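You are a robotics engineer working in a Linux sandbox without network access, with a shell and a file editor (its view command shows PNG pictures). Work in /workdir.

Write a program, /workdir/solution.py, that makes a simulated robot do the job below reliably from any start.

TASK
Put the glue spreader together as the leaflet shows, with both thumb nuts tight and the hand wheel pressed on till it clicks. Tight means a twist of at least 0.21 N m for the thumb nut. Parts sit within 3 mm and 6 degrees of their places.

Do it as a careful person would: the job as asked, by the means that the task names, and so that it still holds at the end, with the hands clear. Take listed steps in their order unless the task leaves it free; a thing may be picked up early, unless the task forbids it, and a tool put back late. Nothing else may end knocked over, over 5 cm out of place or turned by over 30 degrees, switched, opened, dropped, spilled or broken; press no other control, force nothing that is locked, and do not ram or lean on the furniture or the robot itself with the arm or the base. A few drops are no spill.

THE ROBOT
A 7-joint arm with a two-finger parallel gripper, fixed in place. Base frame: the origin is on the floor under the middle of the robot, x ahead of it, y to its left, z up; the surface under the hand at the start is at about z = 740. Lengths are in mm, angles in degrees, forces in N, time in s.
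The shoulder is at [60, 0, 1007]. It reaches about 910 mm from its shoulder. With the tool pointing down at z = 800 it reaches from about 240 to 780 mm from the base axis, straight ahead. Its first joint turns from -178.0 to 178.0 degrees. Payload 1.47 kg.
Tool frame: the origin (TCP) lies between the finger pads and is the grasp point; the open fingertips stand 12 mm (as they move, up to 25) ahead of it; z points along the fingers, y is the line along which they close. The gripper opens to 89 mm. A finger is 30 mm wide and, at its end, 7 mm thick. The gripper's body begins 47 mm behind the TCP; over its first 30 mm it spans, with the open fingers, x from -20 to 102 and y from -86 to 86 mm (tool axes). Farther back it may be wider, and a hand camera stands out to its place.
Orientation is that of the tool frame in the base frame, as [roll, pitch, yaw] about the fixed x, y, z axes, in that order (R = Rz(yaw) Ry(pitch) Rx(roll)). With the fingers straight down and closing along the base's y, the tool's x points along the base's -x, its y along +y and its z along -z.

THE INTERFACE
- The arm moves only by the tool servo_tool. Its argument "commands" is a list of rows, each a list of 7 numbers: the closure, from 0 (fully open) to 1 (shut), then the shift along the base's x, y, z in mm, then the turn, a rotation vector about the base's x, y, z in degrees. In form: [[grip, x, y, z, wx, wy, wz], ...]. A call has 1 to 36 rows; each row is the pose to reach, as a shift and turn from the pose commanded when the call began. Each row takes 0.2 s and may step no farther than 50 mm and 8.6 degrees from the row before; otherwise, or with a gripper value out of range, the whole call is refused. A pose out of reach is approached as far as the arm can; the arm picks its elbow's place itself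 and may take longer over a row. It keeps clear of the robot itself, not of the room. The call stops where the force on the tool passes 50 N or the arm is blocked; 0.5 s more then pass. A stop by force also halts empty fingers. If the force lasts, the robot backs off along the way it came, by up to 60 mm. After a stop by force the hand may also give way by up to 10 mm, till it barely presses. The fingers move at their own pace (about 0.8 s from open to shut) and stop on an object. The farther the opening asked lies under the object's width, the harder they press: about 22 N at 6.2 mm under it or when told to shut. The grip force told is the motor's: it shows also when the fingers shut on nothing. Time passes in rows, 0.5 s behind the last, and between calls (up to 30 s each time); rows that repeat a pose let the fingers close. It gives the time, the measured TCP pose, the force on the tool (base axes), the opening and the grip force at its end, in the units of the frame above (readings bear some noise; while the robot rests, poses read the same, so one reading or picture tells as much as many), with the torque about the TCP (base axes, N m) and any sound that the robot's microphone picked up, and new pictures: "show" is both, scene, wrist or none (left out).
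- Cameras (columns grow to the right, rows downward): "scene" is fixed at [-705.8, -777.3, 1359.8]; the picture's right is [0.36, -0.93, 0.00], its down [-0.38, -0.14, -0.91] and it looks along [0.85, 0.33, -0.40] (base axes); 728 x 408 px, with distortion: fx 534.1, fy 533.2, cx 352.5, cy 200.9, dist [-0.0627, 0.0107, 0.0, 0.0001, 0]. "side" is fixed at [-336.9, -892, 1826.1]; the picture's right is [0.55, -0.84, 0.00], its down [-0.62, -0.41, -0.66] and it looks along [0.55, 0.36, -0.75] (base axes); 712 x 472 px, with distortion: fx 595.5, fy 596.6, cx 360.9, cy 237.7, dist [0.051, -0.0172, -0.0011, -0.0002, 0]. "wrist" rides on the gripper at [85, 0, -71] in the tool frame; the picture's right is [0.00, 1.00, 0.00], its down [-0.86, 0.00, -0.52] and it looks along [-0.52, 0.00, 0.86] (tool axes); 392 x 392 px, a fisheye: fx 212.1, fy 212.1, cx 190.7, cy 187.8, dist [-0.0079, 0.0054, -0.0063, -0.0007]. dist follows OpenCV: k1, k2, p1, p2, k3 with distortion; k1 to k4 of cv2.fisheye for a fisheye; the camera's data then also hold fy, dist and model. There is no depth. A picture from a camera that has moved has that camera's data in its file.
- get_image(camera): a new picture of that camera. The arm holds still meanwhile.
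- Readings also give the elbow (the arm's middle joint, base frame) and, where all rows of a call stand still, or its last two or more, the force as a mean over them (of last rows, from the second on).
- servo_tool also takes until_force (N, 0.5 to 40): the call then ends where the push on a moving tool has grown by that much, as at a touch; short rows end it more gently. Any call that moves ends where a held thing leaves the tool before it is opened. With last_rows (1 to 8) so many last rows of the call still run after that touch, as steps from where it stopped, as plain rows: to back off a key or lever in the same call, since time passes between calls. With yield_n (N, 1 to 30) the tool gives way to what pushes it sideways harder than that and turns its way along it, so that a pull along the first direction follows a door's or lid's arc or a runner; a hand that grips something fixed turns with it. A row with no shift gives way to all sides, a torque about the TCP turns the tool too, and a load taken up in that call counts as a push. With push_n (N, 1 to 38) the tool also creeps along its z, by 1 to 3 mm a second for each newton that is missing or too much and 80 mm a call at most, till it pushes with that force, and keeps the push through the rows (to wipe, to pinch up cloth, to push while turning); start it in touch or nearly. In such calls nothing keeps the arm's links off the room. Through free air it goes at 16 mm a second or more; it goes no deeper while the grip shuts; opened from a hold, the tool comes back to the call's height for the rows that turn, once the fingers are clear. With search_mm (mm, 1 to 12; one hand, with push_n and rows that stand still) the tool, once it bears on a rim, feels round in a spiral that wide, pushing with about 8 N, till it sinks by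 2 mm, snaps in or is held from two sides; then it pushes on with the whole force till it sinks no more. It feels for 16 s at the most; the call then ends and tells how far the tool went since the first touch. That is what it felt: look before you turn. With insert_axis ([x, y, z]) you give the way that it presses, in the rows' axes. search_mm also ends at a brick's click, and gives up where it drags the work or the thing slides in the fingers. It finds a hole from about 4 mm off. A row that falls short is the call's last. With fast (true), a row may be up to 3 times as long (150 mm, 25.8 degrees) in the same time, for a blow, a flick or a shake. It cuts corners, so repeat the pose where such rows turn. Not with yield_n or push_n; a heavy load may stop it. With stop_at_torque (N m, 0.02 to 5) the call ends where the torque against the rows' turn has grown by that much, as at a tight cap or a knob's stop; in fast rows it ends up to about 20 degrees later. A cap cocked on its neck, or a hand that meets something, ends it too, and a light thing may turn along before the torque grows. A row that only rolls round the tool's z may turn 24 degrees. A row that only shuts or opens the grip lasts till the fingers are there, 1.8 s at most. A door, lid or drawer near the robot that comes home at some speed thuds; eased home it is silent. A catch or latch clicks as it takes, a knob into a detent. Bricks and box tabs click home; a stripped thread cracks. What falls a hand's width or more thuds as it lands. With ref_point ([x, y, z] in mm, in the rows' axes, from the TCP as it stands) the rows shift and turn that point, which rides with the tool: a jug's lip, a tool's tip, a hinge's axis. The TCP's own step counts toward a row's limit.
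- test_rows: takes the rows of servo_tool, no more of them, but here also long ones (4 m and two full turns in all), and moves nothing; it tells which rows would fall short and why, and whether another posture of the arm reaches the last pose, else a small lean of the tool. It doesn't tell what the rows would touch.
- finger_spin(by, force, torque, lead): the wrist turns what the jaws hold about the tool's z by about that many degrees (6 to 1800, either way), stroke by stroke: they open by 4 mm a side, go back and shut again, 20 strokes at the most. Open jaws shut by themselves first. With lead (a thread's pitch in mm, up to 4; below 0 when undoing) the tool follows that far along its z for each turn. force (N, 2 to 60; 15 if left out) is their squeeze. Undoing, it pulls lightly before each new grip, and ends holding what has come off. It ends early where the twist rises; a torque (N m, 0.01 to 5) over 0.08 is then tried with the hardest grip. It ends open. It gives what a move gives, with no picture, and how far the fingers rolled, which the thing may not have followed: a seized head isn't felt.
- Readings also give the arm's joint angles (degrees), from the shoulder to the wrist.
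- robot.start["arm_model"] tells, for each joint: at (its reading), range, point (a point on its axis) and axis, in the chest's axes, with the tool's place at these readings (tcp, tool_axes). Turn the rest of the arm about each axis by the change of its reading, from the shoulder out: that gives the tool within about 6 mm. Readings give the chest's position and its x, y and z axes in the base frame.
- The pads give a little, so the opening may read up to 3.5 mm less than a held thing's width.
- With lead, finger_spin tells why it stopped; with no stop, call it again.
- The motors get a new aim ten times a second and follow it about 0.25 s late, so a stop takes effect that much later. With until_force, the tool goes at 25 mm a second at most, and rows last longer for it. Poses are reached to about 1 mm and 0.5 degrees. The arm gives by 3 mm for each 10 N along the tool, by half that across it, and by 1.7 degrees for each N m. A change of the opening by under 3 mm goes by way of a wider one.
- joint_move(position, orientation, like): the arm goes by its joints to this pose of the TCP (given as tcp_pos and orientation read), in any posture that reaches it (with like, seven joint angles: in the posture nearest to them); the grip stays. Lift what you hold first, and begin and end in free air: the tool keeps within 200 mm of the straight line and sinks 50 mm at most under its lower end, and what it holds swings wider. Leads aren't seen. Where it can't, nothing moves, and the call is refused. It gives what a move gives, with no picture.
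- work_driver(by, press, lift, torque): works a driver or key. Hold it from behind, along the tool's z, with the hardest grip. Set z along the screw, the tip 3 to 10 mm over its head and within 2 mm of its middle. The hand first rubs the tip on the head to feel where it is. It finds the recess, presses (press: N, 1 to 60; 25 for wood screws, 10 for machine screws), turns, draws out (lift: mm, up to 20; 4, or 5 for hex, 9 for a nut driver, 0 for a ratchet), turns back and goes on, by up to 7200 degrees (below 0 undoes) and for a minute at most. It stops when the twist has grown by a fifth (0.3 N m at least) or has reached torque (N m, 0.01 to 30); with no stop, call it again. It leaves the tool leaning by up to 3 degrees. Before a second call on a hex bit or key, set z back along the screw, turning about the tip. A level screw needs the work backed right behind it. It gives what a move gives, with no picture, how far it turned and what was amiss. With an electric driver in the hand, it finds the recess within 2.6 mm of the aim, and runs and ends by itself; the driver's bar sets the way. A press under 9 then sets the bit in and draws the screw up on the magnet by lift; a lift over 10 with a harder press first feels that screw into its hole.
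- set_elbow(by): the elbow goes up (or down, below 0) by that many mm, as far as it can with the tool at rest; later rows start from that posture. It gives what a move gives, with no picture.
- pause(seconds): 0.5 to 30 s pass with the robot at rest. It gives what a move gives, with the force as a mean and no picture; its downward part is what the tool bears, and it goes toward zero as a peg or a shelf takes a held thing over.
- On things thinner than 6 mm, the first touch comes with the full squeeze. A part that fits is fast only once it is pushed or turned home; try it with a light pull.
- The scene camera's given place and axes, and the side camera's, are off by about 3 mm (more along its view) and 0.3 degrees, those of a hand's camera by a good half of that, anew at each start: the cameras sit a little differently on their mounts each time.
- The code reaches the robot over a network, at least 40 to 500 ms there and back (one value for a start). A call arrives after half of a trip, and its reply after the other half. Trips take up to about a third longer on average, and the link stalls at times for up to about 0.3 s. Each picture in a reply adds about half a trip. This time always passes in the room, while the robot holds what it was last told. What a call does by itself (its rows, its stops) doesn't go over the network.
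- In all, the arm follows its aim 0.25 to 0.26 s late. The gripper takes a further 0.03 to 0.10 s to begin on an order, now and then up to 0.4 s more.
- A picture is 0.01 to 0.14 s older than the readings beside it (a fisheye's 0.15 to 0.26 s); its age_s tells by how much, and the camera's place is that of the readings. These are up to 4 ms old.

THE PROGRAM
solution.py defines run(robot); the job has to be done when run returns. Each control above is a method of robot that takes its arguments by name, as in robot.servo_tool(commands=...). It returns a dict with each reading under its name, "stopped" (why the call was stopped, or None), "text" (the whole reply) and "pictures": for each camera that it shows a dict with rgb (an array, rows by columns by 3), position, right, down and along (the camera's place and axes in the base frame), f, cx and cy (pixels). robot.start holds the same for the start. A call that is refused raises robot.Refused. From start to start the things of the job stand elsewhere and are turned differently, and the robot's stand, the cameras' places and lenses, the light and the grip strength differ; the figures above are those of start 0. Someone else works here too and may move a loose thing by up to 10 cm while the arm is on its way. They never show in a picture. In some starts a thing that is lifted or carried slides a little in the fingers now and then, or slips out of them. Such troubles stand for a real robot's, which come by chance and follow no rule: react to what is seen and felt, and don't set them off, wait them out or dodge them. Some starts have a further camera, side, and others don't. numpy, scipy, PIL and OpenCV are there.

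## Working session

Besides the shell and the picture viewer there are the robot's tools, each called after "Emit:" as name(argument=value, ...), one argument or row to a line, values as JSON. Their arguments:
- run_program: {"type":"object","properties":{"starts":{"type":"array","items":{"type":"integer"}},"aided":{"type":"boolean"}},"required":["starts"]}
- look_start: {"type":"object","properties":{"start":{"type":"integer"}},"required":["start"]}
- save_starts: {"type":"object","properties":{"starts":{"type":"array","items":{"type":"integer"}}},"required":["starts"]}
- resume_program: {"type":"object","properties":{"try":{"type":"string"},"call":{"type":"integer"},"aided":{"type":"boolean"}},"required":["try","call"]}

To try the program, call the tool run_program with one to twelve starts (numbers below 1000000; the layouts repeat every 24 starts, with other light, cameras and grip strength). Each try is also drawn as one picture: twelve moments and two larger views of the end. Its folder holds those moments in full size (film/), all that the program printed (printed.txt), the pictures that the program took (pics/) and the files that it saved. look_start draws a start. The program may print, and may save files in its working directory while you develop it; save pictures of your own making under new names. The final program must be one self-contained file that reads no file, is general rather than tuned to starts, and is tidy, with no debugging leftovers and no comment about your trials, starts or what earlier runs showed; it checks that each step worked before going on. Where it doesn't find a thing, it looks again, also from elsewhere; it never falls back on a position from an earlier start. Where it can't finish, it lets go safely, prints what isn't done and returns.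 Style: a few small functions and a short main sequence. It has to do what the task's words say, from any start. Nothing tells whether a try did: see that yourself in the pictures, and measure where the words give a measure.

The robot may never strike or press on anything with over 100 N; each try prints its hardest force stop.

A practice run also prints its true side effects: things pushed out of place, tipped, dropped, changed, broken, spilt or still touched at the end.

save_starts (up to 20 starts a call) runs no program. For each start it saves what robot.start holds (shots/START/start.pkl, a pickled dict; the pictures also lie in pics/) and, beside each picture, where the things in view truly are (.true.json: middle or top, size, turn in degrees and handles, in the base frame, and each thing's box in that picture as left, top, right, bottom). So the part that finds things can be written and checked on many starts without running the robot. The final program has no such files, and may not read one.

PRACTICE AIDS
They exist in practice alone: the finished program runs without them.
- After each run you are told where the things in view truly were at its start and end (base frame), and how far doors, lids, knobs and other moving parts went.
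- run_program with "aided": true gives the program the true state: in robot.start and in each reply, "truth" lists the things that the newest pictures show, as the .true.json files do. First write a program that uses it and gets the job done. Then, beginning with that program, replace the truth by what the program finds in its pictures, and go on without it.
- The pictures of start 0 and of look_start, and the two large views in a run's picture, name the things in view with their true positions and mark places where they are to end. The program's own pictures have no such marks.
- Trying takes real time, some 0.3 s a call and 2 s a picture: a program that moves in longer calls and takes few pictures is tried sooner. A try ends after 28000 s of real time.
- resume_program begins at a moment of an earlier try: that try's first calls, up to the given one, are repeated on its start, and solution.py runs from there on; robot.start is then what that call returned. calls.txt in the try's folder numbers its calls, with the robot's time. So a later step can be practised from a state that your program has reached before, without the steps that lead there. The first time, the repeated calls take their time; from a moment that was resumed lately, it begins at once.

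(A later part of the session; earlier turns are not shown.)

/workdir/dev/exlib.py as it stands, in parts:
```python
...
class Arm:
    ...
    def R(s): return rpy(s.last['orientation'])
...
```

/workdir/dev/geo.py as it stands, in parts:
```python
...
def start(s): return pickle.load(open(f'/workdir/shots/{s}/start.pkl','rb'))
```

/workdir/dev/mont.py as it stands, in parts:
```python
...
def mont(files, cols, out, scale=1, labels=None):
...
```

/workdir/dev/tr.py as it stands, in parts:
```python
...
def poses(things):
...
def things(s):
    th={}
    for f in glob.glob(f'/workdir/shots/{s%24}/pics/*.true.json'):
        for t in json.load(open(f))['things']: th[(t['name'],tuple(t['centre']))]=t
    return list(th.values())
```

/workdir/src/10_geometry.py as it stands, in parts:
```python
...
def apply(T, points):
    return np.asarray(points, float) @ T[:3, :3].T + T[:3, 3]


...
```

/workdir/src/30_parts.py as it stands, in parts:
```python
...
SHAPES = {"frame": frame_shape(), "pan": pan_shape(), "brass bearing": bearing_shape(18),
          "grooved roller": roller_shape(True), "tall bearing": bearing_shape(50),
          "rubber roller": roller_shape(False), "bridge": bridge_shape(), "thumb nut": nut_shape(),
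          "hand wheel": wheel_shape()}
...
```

```bash
cd /workdir && ls -la . src dev runs && cat src/10_geometry.py src/20_shapes.py src/30_parts.py
```

```text
.:
total 40
drwxr-xr-x  8 agent agent 4096 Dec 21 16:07 .
drwxr-xr-x 22 root  root  4096 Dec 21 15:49 ..
drwxr-xr-x  2 agent agent 4096 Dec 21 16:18 dev
drwxr-xr-x  2 agent agent 4096 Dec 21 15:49 pics
drwxr-xr-x 10 agent agent 4096 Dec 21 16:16 runs
drwxr-xr-x 46 agent agent 4096 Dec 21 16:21 shots
-rw-r--r--  1 agent agent 4846 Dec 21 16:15 solution.py
drwxr-xr-x  2 agent agent 4096 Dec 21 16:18 src
drwxr-xr-x  3 agent agent 4096 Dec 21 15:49 start0

dev:
total 4524
drwxr-xr-x 2 agent agent    4096 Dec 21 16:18 .
drwxr-xr-x 8 agent agent    4096 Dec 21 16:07 ..
-rw-r--r-- 1 agent agent  973940 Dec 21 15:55 a.png
-rw-r--r-- 1 agent agent     446 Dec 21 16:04 crops.py
-rw-r--r-- 1 agent agent    4658 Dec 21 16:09 dimfit.py
-rw-r--r-- 1 agent agent     568 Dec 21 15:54 ex1.py
-rw-r--r-- 1 agent agent    1588 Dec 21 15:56 ex2.py
-rw-r--r-- 1 agent agent     696 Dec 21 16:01 ex3.py
-rw-r--r-- 1 agent agent    1253 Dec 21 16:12 ex4.py
-rw-r--r-- 1 agent agent    1413 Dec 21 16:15 ex5.py
-rw-r--r-- 1 agent agent    3433 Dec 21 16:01 exlib.py
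-rw-r--r-- 1 agent agent    1130 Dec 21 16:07 fit_frame.py
-rw-r--r-- 1 agent agent    2783 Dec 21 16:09 fit_parts.py
-rw-r--r-- 1 agent agent    1453 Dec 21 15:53 geo.py
-rw-r--r-- 1 agent agent     442 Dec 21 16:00 kin0.py
-rw-r--r-- 1 agent agent 1712749 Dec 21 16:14 m.png
-rw-r--r-- 1 agent agent  648214 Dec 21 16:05 m2.png
-rw-r--r-- 1 agent agent  661010 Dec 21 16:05 m3.png
-rw-r--r-- 1 agent agent  501837 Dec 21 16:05 m4.png
-rw-r--r-- 1 agent agent     772 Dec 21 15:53 mont.py
-rw-r--r-- 1 agent agent     723 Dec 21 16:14 t.py
-rw-r--r-- 1 agent agent     990 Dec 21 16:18 tr.py
-rw-r--r-- 1 agent agent   48173 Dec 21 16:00 truth.pkl

runs:
total 40
drwxr-xr-x 10 agent agent 4096 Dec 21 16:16 .
drwxr-xr-x  8 agent agent 4096 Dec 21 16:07 ..
drwxr-xr-x  4 agent agent 4096 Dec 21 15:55 003_start17
drwxr-xr-x  4 agent agent 4096 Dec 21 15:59 004_start17
drwxr-xr-x  4 agent agent 4096 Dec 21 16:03 005_start12
drwxr-xr-x  4 agent agent 4096 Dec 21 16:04 005_start15
drwxr-xr-x  4 agent agent 4096 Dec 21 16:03 005_start21
drwxr-xr-x  4 agent agent 4096 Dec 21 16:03 005_start5
drwxr-xr-x  4 agent agent 4096 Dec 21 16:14 006_start5
drwxr-xr-x  4 agent agent 4096 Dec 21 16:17 007_start8

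src:
total 24
drwxr-xr-x 2 agent agent 4096 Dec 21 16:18 .
drwxr-xr-x 8 agent agent 4096 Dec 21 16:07 ..
-rw-r--r-- 1 agent agent 1577 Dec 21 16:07 10_geometry.py
-rw-r--r-- 1 agent agent 4458 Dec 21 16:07 20_shapes.py
-rw-r--r-- 1 agent agent 3938 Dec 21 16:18 30_parts.py
import itertools

import cv2
import numpy as np
from scipy.spatial.transform import Rotation

# ---------------------------------------------------------------- geometry

X, Y, Z = np.eye(3)


def rot(vector):
    """Rotation matrix of a rotation vector in degrees."""
    return cv2.Rodrigues(np.radians(np.asarray(vector, float)))[0]


def rot_vector(matrix):
    return np.degrees(Rotation.from_matrix(matrix).as_rotvec())


def pose(position=(0, 0, 0), turn=(0, 0, 0)):
    """4x4 pose from a position and a rotation vector or matrix."""
    result = np.eye(4)
    result[:3, :3] = rot(turn) if np.ndim(turn) == 1 else turn
    result[:3, 3] = position
    return result


def inv(T):
    return pose(-T[:3, :3].T @ T[:3, 3], T[:3, :3].T)


def apply(T, points):
    return np.asarray(points, float) @ T[:3, :3].T + T[:3, 3]


def shifted(T, shift):
    return pose(T[:3, 3] + shift, T[:3, :3])


def turned(T, turn, about=None):
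    """T turned by a rotation vector in base axes, about a point or its own origin."""
    about = T[:3, 3] if about is None else np.asarray(about, float)
    return pose(about, turn) @ shifted(T, -about)


def norm(v):
    return np.linalg.norm(v, axis=-1)


def unit(v):
    return v / (np.linalg.norm(v, axis=-1, keepdims=True) + 1e-12)


def bearing_of(v):
    return np.degrees(np.arctan2(v[1], v[0]))


def heading(angle):
    return rot(Z * angle)[:, 0]


def wrap(angle, period=360):
    return (angle + period / 2) % period - period / 2


def angle_between(a, b):
    return np.degrees(np.arccos(np.clip(unit(a) @ unit(b), -1, 1)))


# ---------------------------------------------------------------- shapes

class Solid:
    """Convex body between two rings of corners; a smooth one shows only its outline."""

    def __init__(self, low, high, smooth=False, drawn=True):
        middle = (low.mean(0) + high.mean(0)) / 2
        after, high_after = np.roll(low, -1, 0), np.roll(high, -1, 0)
        sides = unit(np.cross(after - low, high - low))
        sides *= np.sign(((low - middle) * sides).sum(1))[:, None]
        cap = np.tile(unit(high.mean(0) - low.mean(0)), (len(low), 1))
        self.normals = np.r_[sides, cap[:1], -cap[:1]]
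        self.offsets = (self.normals * np.r_[low, high[:1], low[:1]]).sum(1)
        self.corners = np.r_[low, high]
        self.edges = [(low, after, sides, -cap, False), (high, high_after, sides, cap, False),
                      (low, high, sides, np.roll(sides, 1, 0), smooth)] if drawn else []

    def depth(self, points):
        """How far points lie inside (below 0: outside)."""
        return (self.offsets - points @ self.normals.T).min(-1)

    def crossing(self, origin, rays):
        """Where the rays origin + t * ray enter and leave the body."""
        rate = rays @ self.normals.T
        t = (self.offsets - origin @ self.normals.T) / np.where(abs(rate) < 1e-9, 1e-9, rate)
        return np.where(rate <= -1e-9, t, -np.inf).max(1), np.where(rate > -1e-9, t, np.inf).min(1)


def ring(centre, radius, axis=2, corners=48, arc=(0, 360)):
    angles = np.radians(np.linspace(*arc, corners + 1))
    flat = np.c_[radius * np.cos(angles), radius * np.sin(angles), 0 * angles]
    return np.roll(flat, axis + 1, 1) + centre


def box(xs, ys, zs, drawn=True):
    outline = [(xs[i], ys[j]) for i, j in ((0, 0), (1, 0), (1, 1), (0, 1))]
    return Solid(*(np.c_[outline, np.full(4, z)].astype(float) for z in zs), drawn=drawn)


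def rod(axis, span, radius, at=(0, 0, 0), end_radius=None, corners=48):
    ends = [np.add(at, np.eye(3)[axis] * s) for s in span]
    radii = radius, end_radius or radius
    return Solid(*(ring(e, r, axis, corners)[:-1] for e, r in zip(ends, radii)), smooth=corners > 12)


def mark(line, normal):
    """A line on a face, such as the rim of a hole."""
    normals = np.tile(normal, (len(line) - 1, 1)).astype(float)
    return line[:-1], line[1:], normals, normals, False


class Shape:
    """A part as a set of solids, with points spread along its edges."""

    def __init__(self, solids, marks=(), step=3.0):
        self.solids = solids
        groups = [(e, s) for s in solids for e in s.edges] + [(m, None) for m in marks]
        columns = []
        for (start, end, left, right, smooth), owner in groups:
            length = norm(end - start)
            count = np.maximum(1, np.round(length / step)).astype(int)
            edge = np.repeat(np.arange(len(count)), count)
            share = np.concatenate([(np.arange(n) + 0.5) / n for n in count])
            points = start[edge] + share[:, None] * (end - start)[edge]
            free = np.ones(len(edge), bool)
            for other in solids:
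                if owner is not None and other is not owner:
                    free &= other.depth(points) < -0.2
            free &= (length[edge] > step / 2) | (edge % max(1, int(step / length.mean())) == 0)
            columns.append([c[free] for c in (points, unit(end - start)[edge], left[edge], right[edge],
                                              np.full(len(edge), smooth))])
        self.points, self.tangents, self.left, self.right, self.smooth = map(np.concatenate, zip(*columns))
        self.corners = np.concatenate([s.corners for s in solids])

    def hides(self, eye, points, margin=1.0):
        """Which points the shape hides from the eye (all in the shape's axes)."""
        rays = points - eye
        hidden, length = np.zeros(len(points), bool), norm(rays)
        for solid in self.solids:
            enter, leave = solid.crossing(eye, rays)
            hidden |= ((np.minimum(leave, 1) - enter) * length > margin) & (leave > 0)
        return hidden

    def seen_from(self, eye):
        """Indices of the edge points that an eye sees."""
        rays = unit(eye - self.points)
        left, right = (rays * self.left).sum(1), (rays * self.right).sum(1)
        shown = np.flatnonzero(np.where(self.smooth, left * right < 0, np.maximum(left, right) > 0.05))
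        return shown[~self.hides(eye, self.points[shown], np.where(self.smooth[shown], 6, 1))]


# ---------------------------------------------------------------- the parts
# The frame's axes: x along the rollers toward the hand wheel, y away from the feed table,
# z up from the bench. All other parts have their x along the frame's x when they are fitted.

BENCH = 740.0
POST_X, POST_TOP, STUD_Y, STUD_TOP = 90.3, 137.5, 25.0, 157.0
SIDES = (1, -1)


def frame_shape():
    solids = [box((-108, 108), (-98, 60), (0, 12)), box((-62, 62), (-97, -56), (77, 80.3))]
    for s in SIDES:
        xs = (s * (POST_X - 5.9), s * (POST_X + 5.9))
        solids += [box(xs, (t * 13.7, t * 37), (12, POST_TOP)) for t in SIDES]
        solids += [box(xs, (-13.7, 13.7), (12, 40)), box((s * 45, s * 55), (-89.7, -66.6), (12, 77)),
                   rod(2, (POST_TOP, STUD_TOP), 3.9, (s * POST_X, s * STUD_Y, 0), corners=24)]
    return Shape(solids)


def pan_shape():
    outline = np.concatenate([ring((sx * 56.5, sy * 22.5, 0), 6.5, corners=4, arc=(k * 90, k * 90 + 90))
                              for k, (sx, sy) in enumerate(((1, 1), (-1, 1), (-1, -1), (1, -1)))])
    return Shape([Solid(outline, outline + Z * 32, smooth=True)])


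def bearing_shape(height):
    solids, marks = [box((-10.6, 10.6), (-6.7, 6.7), (1, height - 6.7), drawn=False)], []
    for s in SIDES:
        solids += [box((s * 6.7, s * 10.6), (t * 6.7, t * 17), (0, height)) for t in SIDES]
        solids += [box((-6.7, 6.7), (s * 6.7, s * 13), (0, height))]
        marks += [mark(ring((s * 10.6, 0, height), 6.7, 0, 12, (180, 360)), X * s),
                  mark(ring((s * 10.6, 0, 0), 6.7, 0, 12, (0, 180)) * (1, 1, height > 30), X * s)]
    return Shape(solids, marks, step=1.5)


def roller_shape(driven):
    solids = [rod(0, (-55, 55), 23.9), rod(0, (-104, -78), 5.9), rod(0, (78, 112 if driven else 104), 5.9)]
    solids += [rod(0, (s * 55, s * 78), 8.9) for s in SIDES] + [rod(0, (112, 128), 3.9)] * driven
    return Shape(solids)


def bridge_shape():
    solids, marks = [box((-75.5, 75.5), (-11.5, 11.5), (22, 30))], []
    for s in SIDES:
        solids += [box((s * 75.5, s * 105), (-36.8, 36.8), (22, 30)), box((s * 85, s * 96), (-12, 12), (0, 22))]
        marks += [mark(ring((s * POST_X, s * STUD_Y, 30), 5.1, corners=16), Z)]
    return Shape(solids, marks)


def nut_shape():
    knob = Solid(*(ring(Z * z, 15, corners=10, arc=(18, 378))[:-1] for z in (5.8, 17)))
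    return Shape([knob, rod(2, (0, 5.8), 8.5)], [mark(ring(Z * 17, 4.7, corners=16), Z)], step=1.5)


def wheel_shape():
    knob = -20 * Z
    return Shape([rod(0, (-5.5, 5.5), 28), rod(0, (-10, -5.5), 10), rod(0, (5.5, 15), 2.5, knob, 5),
                  rod(0, (15, 23.5), 5, knob)], step=2)


SHAPES = {"frame": frame_shape(), "pan": pan_shape(), "brass bearing": bearing_shape(18),
          "grooved roller": roller_shape(True), "tall bearing": bearing_shape(50),
          "rubber roller": roller_shape(False), "bridge": bridge_shape(), "thumb nut": nut_shape(),
          "hand wheel": wheel_shape()}


def tip_reach(opening):
    """How far the fingertips stand ahead of the TCP."""
    return np.sqrt(55.0 ** 2 - (opening / 2 - 9) ** 2) - 30


def hand_shape(opening):
    """The gripper with its camera, in tool axes."""
    def slab(xs, ys, z):
        return box(xs, ys, (z, z + 1)).corners[:4]

    tip, pad = tip_reach(opening), opening / 2
    solids = [Solid(slab((-20, 29), (-50, 50), -46), slab((-38, 38), (-50, 50), -150)),
              rod(2, (-260, -150), 48, corners=12), box((-58, -25), (-17, 17), (-117, -75)),
              box((75, 111), (-15, 15), (-96, -60)), box((38, 75), (-6, 6), (-122, -88))]
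    for s in SIDES:
        def span(inner, outer):
            return s * (pad + inner), s * (pad + outer)
        solids += [Solid(slab((-15, 15), span(0, 7), tip), slab((-15, 15), span(0, 13), tip - 37)),
                   Solid(slab((-15, 15), span(3, 19), tip - 37), slab((-15, 15), span(3, 48), tip - 68))]
    return Shape(solids, step=6)
```

```bash
cd /workdir && cat dev/exlib.py dev/tr.py dev/geo.py dev/mont.py dev/kin0.py; cat dev/dimfit.py
```

```text
import numpy as np, pickle, cv2
from scipy.spatial.transform import Rotation as Rot
def rpy(o): return Rot.from_euler('xyz',o,degrees=True).as_matrix()
def rv(v): return Rot.from_rotvec(np.radians(v)).as_matrix()
def lg(R): return np.degrees(Rot.from_matrix(R).as_rotvec())
DOWN=np.diag([-1.,1,-1])
def down(yaw): return rv([0,0,yaw])@DOWN
CAMP=np.array([85.,0,-71]); CAMR=np.array([[0,1,0],[-.8553,0,-.5182],[-.5182,0,.8553]]).T
class Arm:
    def __init__(s,robot):
        s.r=robot; s.last=robot.start; s.grip=0.; s.shots=[]
    @property
    def p(s): return np.array(s.last['tcp_pos'],float)
    @property
    def R(s): return rpy(s.last['orientation'])
    def move(s,p,R=None,grip=None,step=40,ang=7,hold=1,**kw):
        R=s.R if R is None else R
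        if grip is not None: s.grip=grip
        d=np.array(p,float)-s.p; w=lg(R@s.R.T)
        n=int(max(1,np.ceil(np.linalg.norm(d)/step),np.ceil(np.linalg.norm(w)/ang)))
        if n>34:
            s.move(s.p+d/2,rv(w/2)@s.R,step=step,ang=ang); return s.move(p,R,step=step,ang=ang,hold=hold,**kw)
        rows=[[s.grip,*(d*min(k,n)/n),*(w*min(k,n)/n)] for k in range(1,n+1+hold)]
        s.last=s.r.servo_tool(commands=[[float(x) for x in r] for r in rows],**kw)
        if s.last['stopped']: print('STOP',s.last['stopped'])
        return s.last
    def snap(s,cam='wrist'):
        r=s.r.get_image(camera=cam); c=dict(r['pictures'][cam]); c['tcp']=s.p; c['R']=s.R; c['truth']=r.get('truth'); c['width']=s.last['width']; s.shots.append(c); return c
    def save(s,name='shots.pkl'): pickle.dump(s.shots,open(name,'wb'))
def campose(campos,target,updown):
    "tool pose so that camera looks at target; picture's down is toward updown"
    a=np.array(target,float)-campos; a/=np.linalg.norm(a)
    d=np.array(updown,float)-a*(a@updown); d/=np.linalg.norm(d)
    R=np.c_[np.cross(d,a),d,a]@CAMR.T
    R=Rot.from_matrix(R).as_matrix()
    return np.array(campos)-R@CAMP,R
def wrap(a): return (a+180)%360-180
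def like(p,R):
    az=np.degrees(np.arctan2(p[1],p[0]-60)); psi=np.degrees(np.arctan2(R[1,1],R[0,1]))+90
    return [az,10,0,90,0,80,float(np.clip(wrap(az-psi),-170,170))]
def jump(a,p,R):
    o=Rot.from_matrix(R).as_euler('xyz',degrees=True)
    a.last=a.r.joint_move(position=[float(x) for x in p],orientation=[float(x) for x in o],like=[float(x) for x in like(p,R)])
    return a.last
def viewpose(t,dist,az,el):
    t=np.array(t,float)
    u=np.array([np.cos(np.radians(az)),np.sin(np.radians(az)),0])
    cp=t+dist*(-u*np.cos(np.radians(el))+np.array([0,0,np.sin(np.radians(el))]))
    return campose(cp,t,u*np.sin(np.radians(el))+np.array([0,0,np.cos(np.radians(el))]))
def orbit(a,name,t,dist,yaw,els,n=8):
    al=np.degrees(np.arctan2(t[1],t[0]-60))
    azs=sorted([(yaw+360*k/n-al)%360 for k in range(n)])
    azs=[al+z for z in azs if 22<z<338]
    p,R=viewpose(t,dist,azs[0],59); 
    a.move([*a.p[:2],max(a.p[2],1000)]); jump(a,[p[0],p[1],1000],R)
    for k,az in enumerate(azs):
        for el in (els if k%2==0 else els[::-1]):
            p,R=viewpose(t,dist,az,el)
            a.move(p,R,hold=2); print(name,int(az),el,p.round(),(a.p-p).round(1), lg(a.R@R.T).round(1), a.last['joint angles']); a.snap()['tag']=(name,int(wrap(az-yaw)),el)
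    a.move(a.p+[0,0,60],viewpose(t,dist,az,59)[1])
def truth(robot,name):
    T=[t for t in robot.start['truth'] if t['name']==name]
    return sorted(T,key=lambda t:np.hypot(t['centre'][0]-60,t['centre'][1]))[0]
import json,glob,pickle,numpy as np
NAME={'spreader frame':'frame','glue pan':'pan','top bridge':'bridge'}
def rz(a): a=np.radians(a); return np.array([[np.cos(a),-np.sin(a),0],[np.sin(a),np.cos(a),0],[0,0,1]])
def poses(things):
    out=[]; ry=[t['yaw'] for t in things if 'roller' in t['name']]
    for t in things:
        n=NAME.get(t['name'],t['name']); c=np.array(t['centre'],float); y=t['yaw']
        if n in('draining rack','leaflet','sealed glue tub'): continue
        if 'roller' in n: y+=90; off=[-12 if n[0]=='g' else 0,0,0]
        elif n=='hand wheel':
            if not ry: continue
            y=ry[0]+90; off=[-7,0,0]
        else: c[2]=740; off=[0,19 if n=='frame' else 0,0]
        T=np.eye(4);T[:3,:3]=rz(y);T[:3,3]=c+rz(y)@off; out.append((n,T))
    return out
def things(s):
    th={}
    for f in glob.glob(f'/workdir/shots/{s%24}/pics/*.true.json'):
        for t in json.load(open(f))['things']: th[(t['name'],tuple(t['centre']))]=t
    return list(th.values())
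import numpy as np, cv2, json, pickle
def cam_R(c): return np.array([c['right'],c['down'],c['along']],float)
def K(c): return np.array([[c['f'],0,c['cx']],[0,c.get('fy',c['f']),c['cy']],[0,0,1.]])
def project(c,P):
    P=np.asarray(P,float).reshape(-1,3); q=(P-np.array(c['position']))@cam_R(c).T
    d=np.array(c['dist'],float)
    if c['model']=='fisheye':
        r=np.hypot(q[:,0],q[:,1])+1e-9; th=np.arctan2(r,q[:,2]); t2=th*th
        td=th*(1+t2*(d[0]+t2*(d[1]+t2*(d[2]+t2*d[3]))))
        x=q[:,0]/r*td;y=q[:,1]/r*td
    else:
        x=q[:,0]/q[:,2];y=q[:,1]/q[:,2];r2=x*x+y*y
        k=1+r2*(d[0]+r2*(d[1]+r2*d[4]))
        x,y=x*k+2*d[2]*x*y+d[3]*(r2+2*x*x),y*k+d[2]*(r2+2*y*y)+2*d[3]*x*y
    return np.c_[c['f']*x+c['cx'],c.get('fy',c['f'])*y+c['cy']]
def rays(c,uv):
    uv=np.asarray(uv,float).reshape(-1,1,2)
    if c['model']=='fisheye': n=cv2.fisheye.undistortPoints(uv,K(c),np.array(c['dist'],float))
    else: n=cv2.undistortPoints(uv,K(c),np.array(c['dist'],float))
    d=np.c_[n.reshape(-1,2),np.ones(len(n))]@cam_R(c)
    return d/np.linalg.norm(d,axis=1,keepdims=True)
def tri(obs):
    A=np.zeros((3,3));b=np.zeros(3)
    for c,uv in obs:
        d=rays(c,uv)[0];M=np.eye(3)-np.outer(d,d);A+=M;b+=M@np.array(c['position'])
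    return np.linalg.solve(A,b)
def onz(c,uv,z):
    d=rays(c,uv);p=np.array(c['position']);return p+d*((z-p[2])/d[:,2])[:,None]
def start(s): return pickle.load(open(f'/workdir/shots/{s}/start.pkl','rb'))
import sys, numpy as np
from PIL import Image, ImageDraw
def mont(files, cols, out, scale=1, labels=None):
    ims=[Image.open(f).convert('RGB') if isinstance(f,str) else Image.fromarray(f) for f in files]
    ims=[i.resize((int(i.width*scale),int(i.height*scale)),Image.LANCZOS) for i in ims]
    w=max(i.width for i in ims);h=max(i.height for i in ims)
    rows=(len(ims)+cols-1)//cols
    M=Image.new('RGB',(w*cols,h*rows))
    for k,i in enumerate(ims):
        M.paste(i,((k%cols)*w,(k//cols)*h))
        ImageDraw.Draw(M).text(((k%cols)*w+3,(k//cols)*h+3),str(labels[k] if labels else k),fill=(255,255,0))
    M.save(out)
if __name__=='__main__':
    mont(sys.argv[4:],int(sys.argv[2]),sys.argv[1],float(sys.argv[3]),labels=[f.split('/')[-1] for f in sys.argv[4:]])
import numpy as np
from scipy.spatial.transform import Rotation as Rot
def fk(m,q):
    R=np.eye(3);t=np.zeros(3);P=[];A=[]
    for i in range(7):
        a=np.array(m['axis'][i]);a/=np.linalg.norm(a);p=np.array(m['point'][i])
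        P.append(R@p+t);A.append(R@a)
        Ri=Rot.from_rotvec(a*np.radians(q[i]-m['at'][i])).as_matrix()
        t=t+R@(p-Ri@p);R=R@Ri
    return R@m['tcp']+t,R@np.array(m['tool_axes']).T,np.array(P),np.array(A)
import sys,pickle
sys.path.insert(0,'/workdir/dev')
exec(open('/workdir/src/10_geometry.py').read()); exec(open('/workdir/src/20_shapes.py').read())
import geo
from mont import mont
np.set_printoptions(suppress=True,precision=2,linewidth=160)
GAM=[2.2]
def camT(c):
    return pose(c['position'],Rotation.from_matrix(geo.cam_R(c).T).as_matrix())
def proj(c,T,P):
    d=dict(c);d['position']=T[:3,3];d['right'],d['down'],d['along']=T[:3,:3].T
    return geo.project(d,P)
FING=Shape([box((-16,16),(s*43.5,s*58),(-60,13)) for s in (1,-1)]+[box((-16,16),(s*45,s*90),(-80,-18)) for s in (1,-1)]+[box((-30,30),(-60,60),(-150,-46))])
def measure(c,uv,n,L):
    im=c.setdefault('flt',(c["rgb"].astype(np.float32)/255)**GAM[0])
    s=np.arange(-L-1,L+1.01,0.5); t=n[:,::-1]*[1,-1]
    prof=0
    for k in (-1,0,1):
        q=(uv[:,None]+s[None,:,None]*n[:,None]+k*t[:,None]).astype(np.float32)
        prof=prof+cv2.remap(im,q[...,0],q[...,1],cv2.INTER_CUBIC)/3
    g=norm(prof[:,2:]-prof[:,:-2]); s=s[1:-1]
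    pk=(g[:,1:-1]>=g[:,2:])&(g[:,1:-1]>g[:,:-2])
    sc=np.where(pk,g[:,1:-1]*np.exp(-.5*(s[1:-1]/(L*.7))**2),0)
    j=sc.argmax(1)+1;i=np.arange(len(j))
    a,b,cc=g[i,j-1],g[i,j],g[i,j+1]
    off=s[j]+0.5*np.clip(0.5*(a-cc)/(a-2*b+cc-1e-9),-.5,.5)
    lev=norm(prof[i,j+1])+.02
    return off,np.where(sc.max(1)>0,b/lev**.55/2.2*1.3,0)
def fit(jobs,cam0=np.zeros(6),Ls=(6,4,3,2,2,1.5),camfree=True,verbose=True):
    """jobs: list of dict(views,build,dims,free,T,dof)"""
    cam=cam0.copy()
    for L in Ls:
        cols=6; blocks=[]
        for J in jobs:
            J['c0']=cols; cols+=len(J['dof'])+len(J['free'])
        rowsJ=[];rowsr=[];rowsw=[]
        for J in jobs:
            sh=J['build'](J['dims']); J['shape']=sh
            dP=[]
            for k in J['free']:
                for e in (0.01,-0.01,0.002,-0.002):
                    s2=J['build']({**J['dims'],k:J['dims'][k]+e})
                    if len(s2.points)==len(sh.points) and abs(s2.points-sh.points).max()<0.05: dP.append((s2.points-sh.points)/e);break
                else: dP.append(0*sh.points); print('no diff',k)
            for c in J['views']:
                C=camT(c)@pose(cam[:3],cam[3:]); T=J['T']
                idx=sh.seen_from(apply(inv(T),C[:3,3])); P=apply(T,sh.points[idx])
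                H=inv(pose(c['tcp'],c['R']))
                uv=proj(c,C,P)
                ok=(norm(uv-[191,188])<205)&(uv.min(1)>6)&(uv.max(1)<386)
                if J.get('fing',True): ok&=~FING.hides(apply(H,C[:3,3]),apply(H,P))
                idx,P,uv=idx[ok],P[ok],uv[ok]
                if len(idx)==0: continue
                tg=proj(c,C,P+sh.tangents[idx]@T[:3,:3].T*.1)-uv; n=unit(tg)[:,::-1]*[1,-1]
                off,g=measure(c,uv,n,L)
                Jm=np.zeros((len(idx),cols)); f=lambda C_,P_:((proj(c,C_,P_)-uv)*n).sum(1)
                for k in range(6):
                    e=np.eye(6)[k]*.01; Jm[:,k]=f(C@pose(e[:3],e[3:]),P)/.01
                q=J['c0']
                for k in J['dof']:
                    e=np.eye(6)[k]*.01; Jm[:,q]=f(C,apply(T@pose(e[:3],e[3:]),sh.points[idx]))/.01;q+=1
                for d in dP: Jm[:,q]=f(C,P+.01*d[idx]@T[:3,:3].T)/.01;q+=1
                rowsJ.append(Jm);rowsr.append(off);rowsw.append(np.clip((g-.01)/.05,0,1))
                c['dbg']=(uv,n,off,g)
        A=np.concatenate(rowsJ);r=np.concatenate(rowsr);w0=np.concatenate(rowsw);x=np.zeros(cols)
        pr=np.full(cols,0.05);pr[:3]=.05 if camfree else 1e6;pr[3:6]=2 if camfree else 1e6
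        for it in range(8):
            w=w0/(1+((r-A@x)/max(.3,L/6))**2); N=A.T@(A*w[:,None])+np.diag(pr); x=np.linalg.solve(N,A.T@(w*r))
        cam+=x[:6]
        for J in jobs:
            q=J['c0'];e=np.zeros(6);e[J['dof']]=x[q:q+len(J['dof'])];J['T']=J['T']@pose(e[:3],e[3:]);q+=len(J['dof'])
            for k in J['free']: J['dims'][k]+=x[q];q+=1
    res=(r-A@x)
    if verbose:
        print('cam',cam,'median res',np.median(abs(res[w0>.5])).round(3),len(r))
        for J in jobs: print(J['T'][:3,3],rot_vector(J['T'][:3,:3]),{k:round(float(J['dims'][k]),2) for k in J['free']})
    return cam
def draw(c,w=392,sc=3,ctr=(191,188)):
    im=cv2.resize((255*(c['rgb']/255.)**.7).astype(np.uint8),None,fx=sc,fy=sc,interpolation=cv2.INTER_CUBIC)
    uv,n,off,g=c['dbg']
    for p,o,gg in zip(uv,off,g): cv2.circle(im,tuple(np.round((p+.5)*sc-.5).astype(int)),1,(0,255,255) if abs(o)<.5 and gg>.02 else (255,0,0),-1)
    x0=max(0,ctr[0]-w//2);y0=max(0,ctr[1]-w//2)
    return im[y0*sc:(y0+w)*sc,x0*sc:(x0+w)*sc][::-1,::-1].copy()
def load(run,name=None): return [s for s in pickle.load(open(f'/workdir/runs/{run}/shots.pkl','rb')) if name is None or s['tag'][0]==name]
```

```bash
cd /workdir && ls shots/0 shots/0/pics start0/pics pics; python3 -c "
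import sys; sys.path.insert(0,'dev')
from mont import mont
mont([f'shots/{s}/pics/'+sorted([f for f in __import__('os').listdir(f'shots/{s}/pics') if f.endswith('wrist.png')])[0] for s in range(20)],5,'dev/m.png',0.9)
"
```

```text
pics:

shots/0:
pics
start.pkl

shots/0/pics:
000_scene.json
000_scene.png
000_scene.true.json
000_side.json
000_side.png
000_side.true.json
000_wrist.json
000_wrist.png
000_wrist.true.json

start0/pics:
000_scene.json
000_scene.png
000_side.json
000_side.png
000_wrist.json
000_wrist.png
```

View /workdir/dev/m.png

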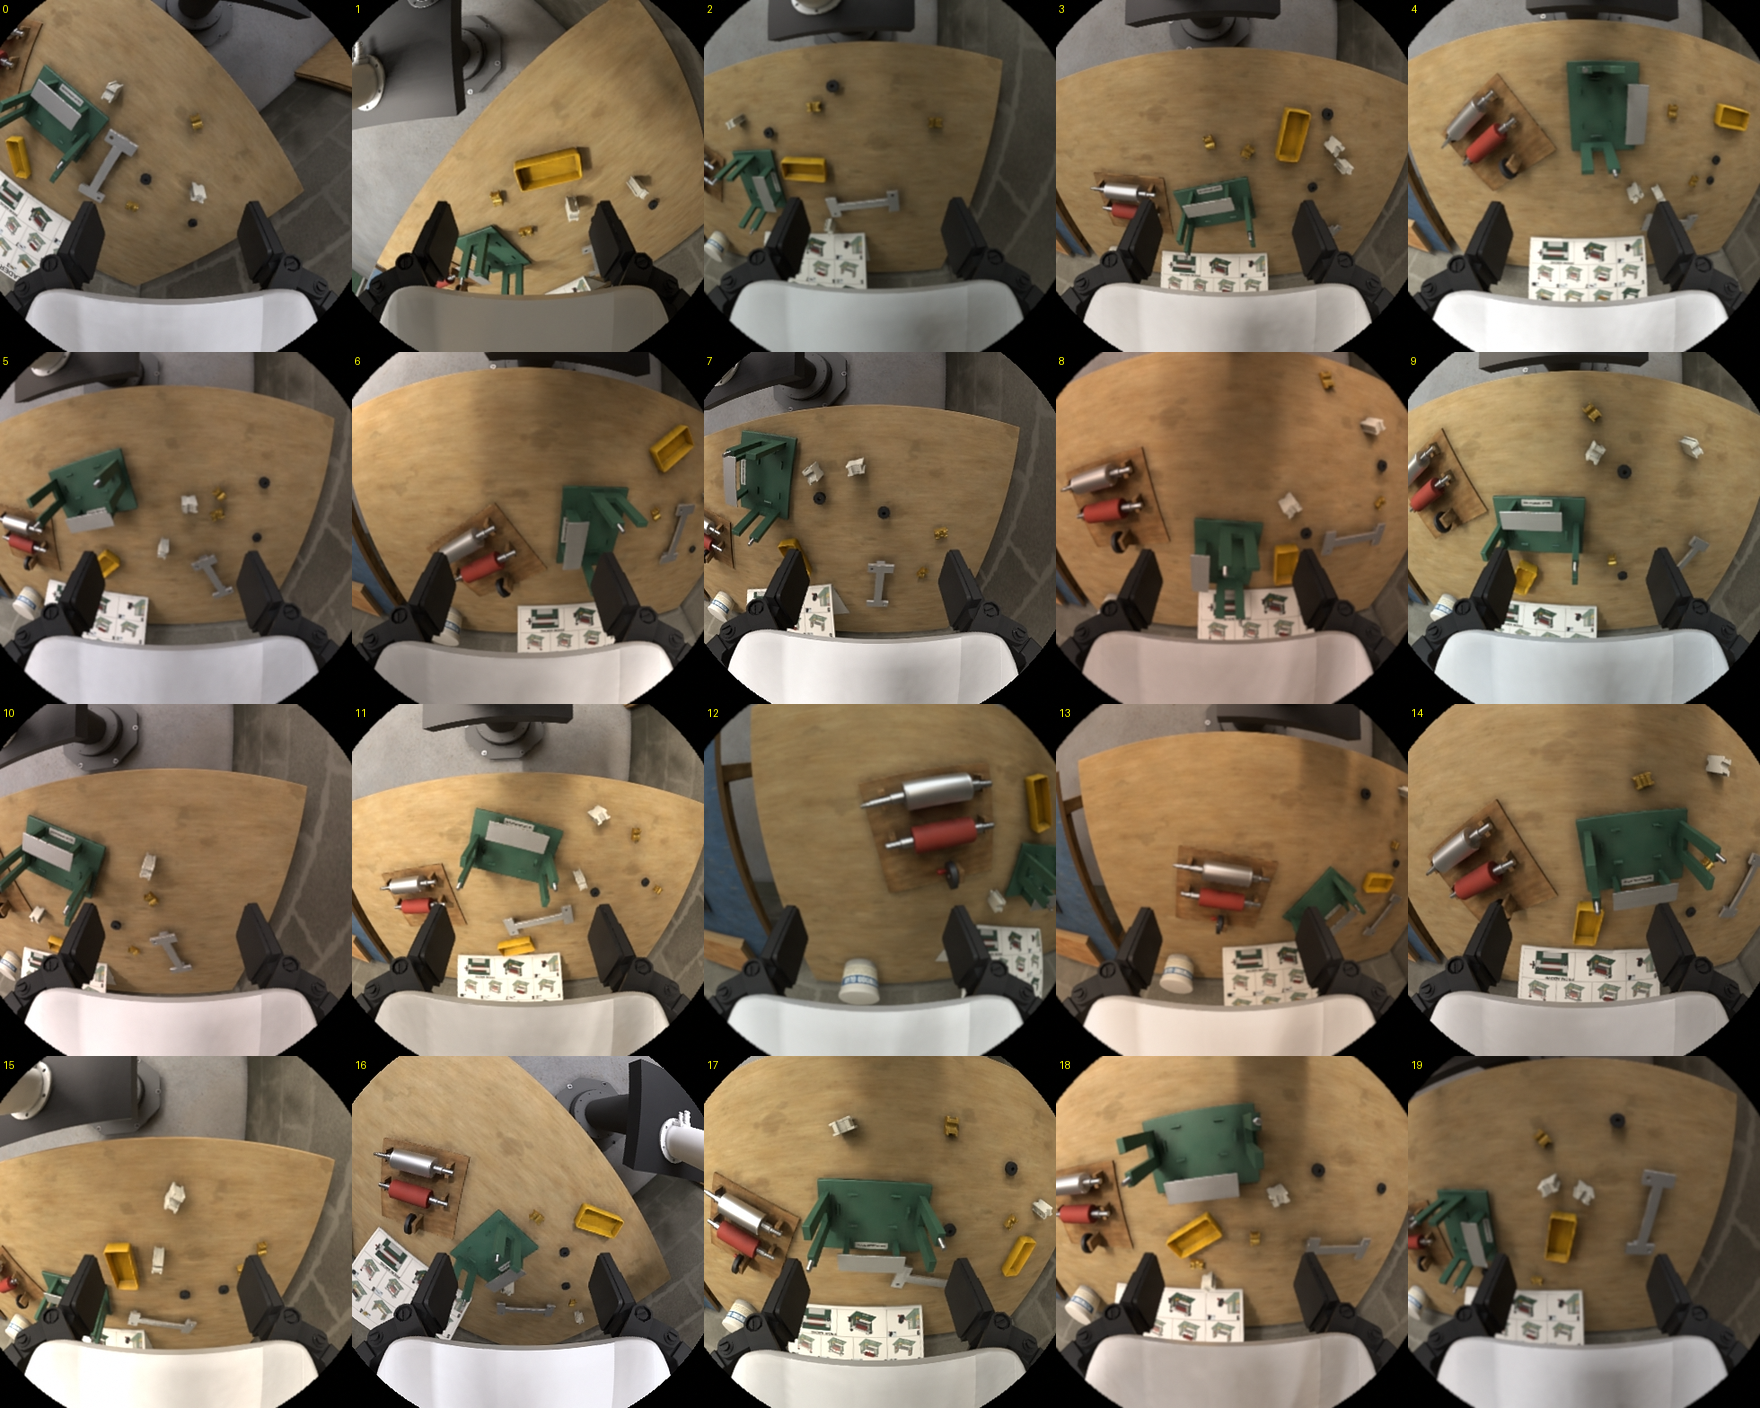

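View /workdir/start0/pics/000_scene.png

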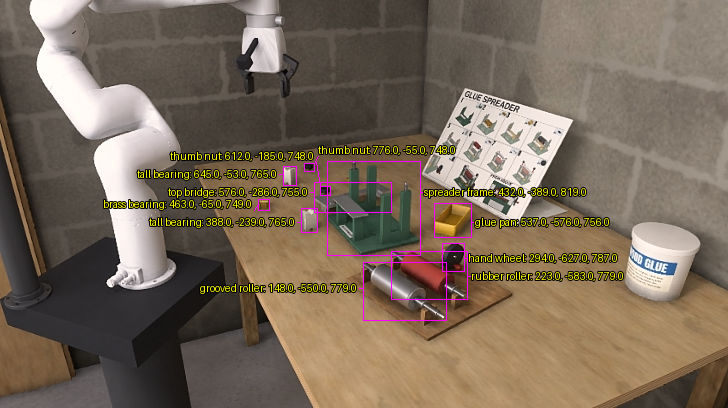

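```bash
cd /workdir && cat > dev/t.py <<'E'
import sys; sys.path.insert(0,'dev')
import numpy as np, cv2, tr, geo
from mont import mont
exec(''.join(open(f'src/{f}').read() for f in ('10_geometry.py','20_shapes.py','30_parts.py')))
ims=[]
col={'frame':(0,160,0),'pan':(230,200,0),'brass bearing':(200,120,0),'tall bearing':(255,255,255),'thumb nut':(90,90,255),'bridge':(160,160,160),'grooved roller':(150,200,200),'rubber roller':(255,0,0),'hand wheel':(255,0,255)}
for s in range(24):
    im=np.zeros((300,440,3),np.uint8)
    px=lambda P:np.round(np.c_[220-np.atleast_2d(P)[:,1]/4,270-np.atleast_2d(P)[:,0]/4]).astype(np.int32)
    for r in (400,600,720): cv2.circle(im,tuple(px([60,0])[0]),r//4,(60,60,60))
    th=tr.things(s)
    for n,T in tr.poses(th):
        for so in SHAPES[n].solids:
            cv2.polylines(im,[cv2.convexHull(px(apply(T,so.corners)))],True,col[n])
    for t in th:
        if t['name'] in('leaflet','sealed glue tub','draining rack'):
            c=np.array(t['centre']);sz=np.array(t['size'])/2;R=tr.rz(t['yaw'])
            cv2.polylines(im,[px(np.array([c+R@(sz*[a,b,0]) for a,b in((1,1),(1,-1),(-1,-1),(-1,1))]))],True,(100,100,140))
    st=geo.start(s); cv2.circle(im,tuple(px(st['tcp_pos'])[0]),3,(0,255,255),-1)
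    ims.append(im)
    P=np.array([T[:3,3] for n,T in tr.poses(th)]); az=np.degrees(np.arctan2(P[:,1],P[:,0]-60))
    print(s,len(P),az.min().round(),az.max().round(),np.round(st['tcp_pos']),st['orientation'],list(st['pictures']), np.round(st['joint angles']))
mont(ims,4,'dev/m.png')
E
python3 dev/t.py
```

```text
0 12 -80.0 -4.0 [ 424. -121. 1079.] [180.0, 0.1, 180.0] ['scene', 'wrist', 'side'] [-98. -43.  54. 115.  34.  93. 130.]
1 12 -3.0 67.0 [ 163.  339. 1003.] [180.0, 0.1, -180.0] ['scene', 'wrist', 'side'] [  73.  -24.    0.  134.    0.   70. -107.]
2 12 -52.0 40.0 [ 342.  129. 1111.] [180.0, 0.0, 180.0] ['scene', 'wrist', 'side'] [  64.  -37.  -26.  122.  -15.   92. -138.]
3 12 -20.0 47.0 [ 378.  104. 1092.] [-180.0, 0.0, -180.0] ['scene', 'wrist', 'side'] [  68.  -36.  -35.  122.  -20.   90. -141.]
4 12 -39.0 52.0 [ 392.  -14. 1107.] [180.0, 0.0, -180.0] ['scene', 'wrist', 'side'] [  80.  -56.  -45.  117.  -37.  105. -141.]
5 12 -23.0 56.0 [ 360.  292. 1103.] [179.9, 0.1, 180.0] ['scene', 'wrist', 'side'] [  41.  -12.    3.  107.    0.   84. -136.]
6 12 -21.0 59.0 [ 388.  -56. 1050.] [-180.0, 0.0, 180.0] ['scene', 'wrist', 'side'] [  63.  -52.  -47.  127.  -35.   93. -153.]
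7 12 -24.0 49.0 [ 365.  390. 1079.] [180.0, 0.0, -180.0] ['scene', 'wrist', 'side'] [  51.    3.    1.   95.   -0.   82. -128.]
8 12 -33.0 53.0 [ 437.   41. 1039.] [180.0, 0.0, 180.0] ['scene', 'wrist', 'side'] [  82.  -44.  -55.  122.  -35.   87. -142.]
9 12 -49.0 48.0 [ 383.   81. 1055.] [-180.0, 0.0, 180.0] ['scene', 'wrist', 'side'] [  68.  -40.  -39.  128.  -24.   85. -142.]
10 12 -29.0 43.0 [ 336.  402. 1037.] [-180.0, 0.0, 180.0] ['scene', 'wrist', 'side'] [  54.    2.    1.  104.    0.   75. -124.]
11 12 -25.0 48.0 [ 378.  104. 1111.] [-180.0, 0.0, 180.0] ['scene', 'wrist', 'side'] [  68.  -35.  -34.  118.  -19.   92. -141.]
12 12 -16.0 56.0 [ 458. -200. 1018.] [-180.0, 0.0, 180.0] ['scene', 'wrist', 'side'] [-36.  -6.   9. 115.   1.  71. 152.]
13 12 -13.0 64.0 [ 372. -107. 1092.] [180.0, 0.0, -180.0] ['scene', 'wrist', 'side'] [-100.  -56.   46.  120.   37.  103.  120.]
14 12 -32.0 52.0 [ 462.  -28. 1008.] [-180.0, 0.0, -180.0] ['scene', 'wrist', 'side'] [  71.  -35.  -60.  123.  -31.   78. -158.]
15 12 -36.0 53.0 [ 256.  283. 1001.] [-180.0, 0.0, -180.0] ['scene', 'wrist', 'side'] [  55.  -26.    0.  136.    0.   70. -125.]
16 12 -83.0 -14.0 [ 152. -407. 1092.] [180.0, 0.0, 180.0] ['scene', 'wrist', 'side'] [-76. -12.  -1. 109.  -0.  83. 103.]
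17 12 -22.0 51.0 [ 446.  125. 1012.] [180.0, 0.0, 180.0] ['scene', 'wrist', 'side'] [  78.  -24.  -52.  123.  -20.   73. -145.]
18 12 -35.0 46.0 [ 482.   76. 1041.] [180.0, 0.0, 180.0] ['scene', 'wrist', 'side'] [  92.  -33.  -65.  114.  -30.   83. -145.]
19 12 -25.0 56.0 [ 421.  329. 1051.] [-180.0, 0.0, -180.0] ['scene', 'wrist', 'side'] [  42.    2.    1.  101.    0.   77. -138.]
20 12 -23.0 54.0 [ 438.  305. 1015.] [180.0, 0.0, -180.0] ['scene', 'wrist', 'side'] [  36.    2.    3.  107.   -0.   71. -141.]
21 12 -57.0 21.0 [ 157. -396. 1092.] [180.0, 0.0, -180.0] ['scene', 'wrist', 'side'] [-76. -14.  -0. 111.  -0.  83. 104.]
22 12 -34.0 40.0 [ 393. -131. 1058.] [180.0, 0.1, -180.0] ['scene', 'wrist', 'side'] [-93. -44.  49. 123.  32.  90. 127.]
23 12 -78.0 -2.0 [ 349. -304. 1099.] [-180.0, 0.0, 180.0] ['scene', 'wrist', 'side'] [-21. -12. -22. 107.  -4.  84. 138.]
```

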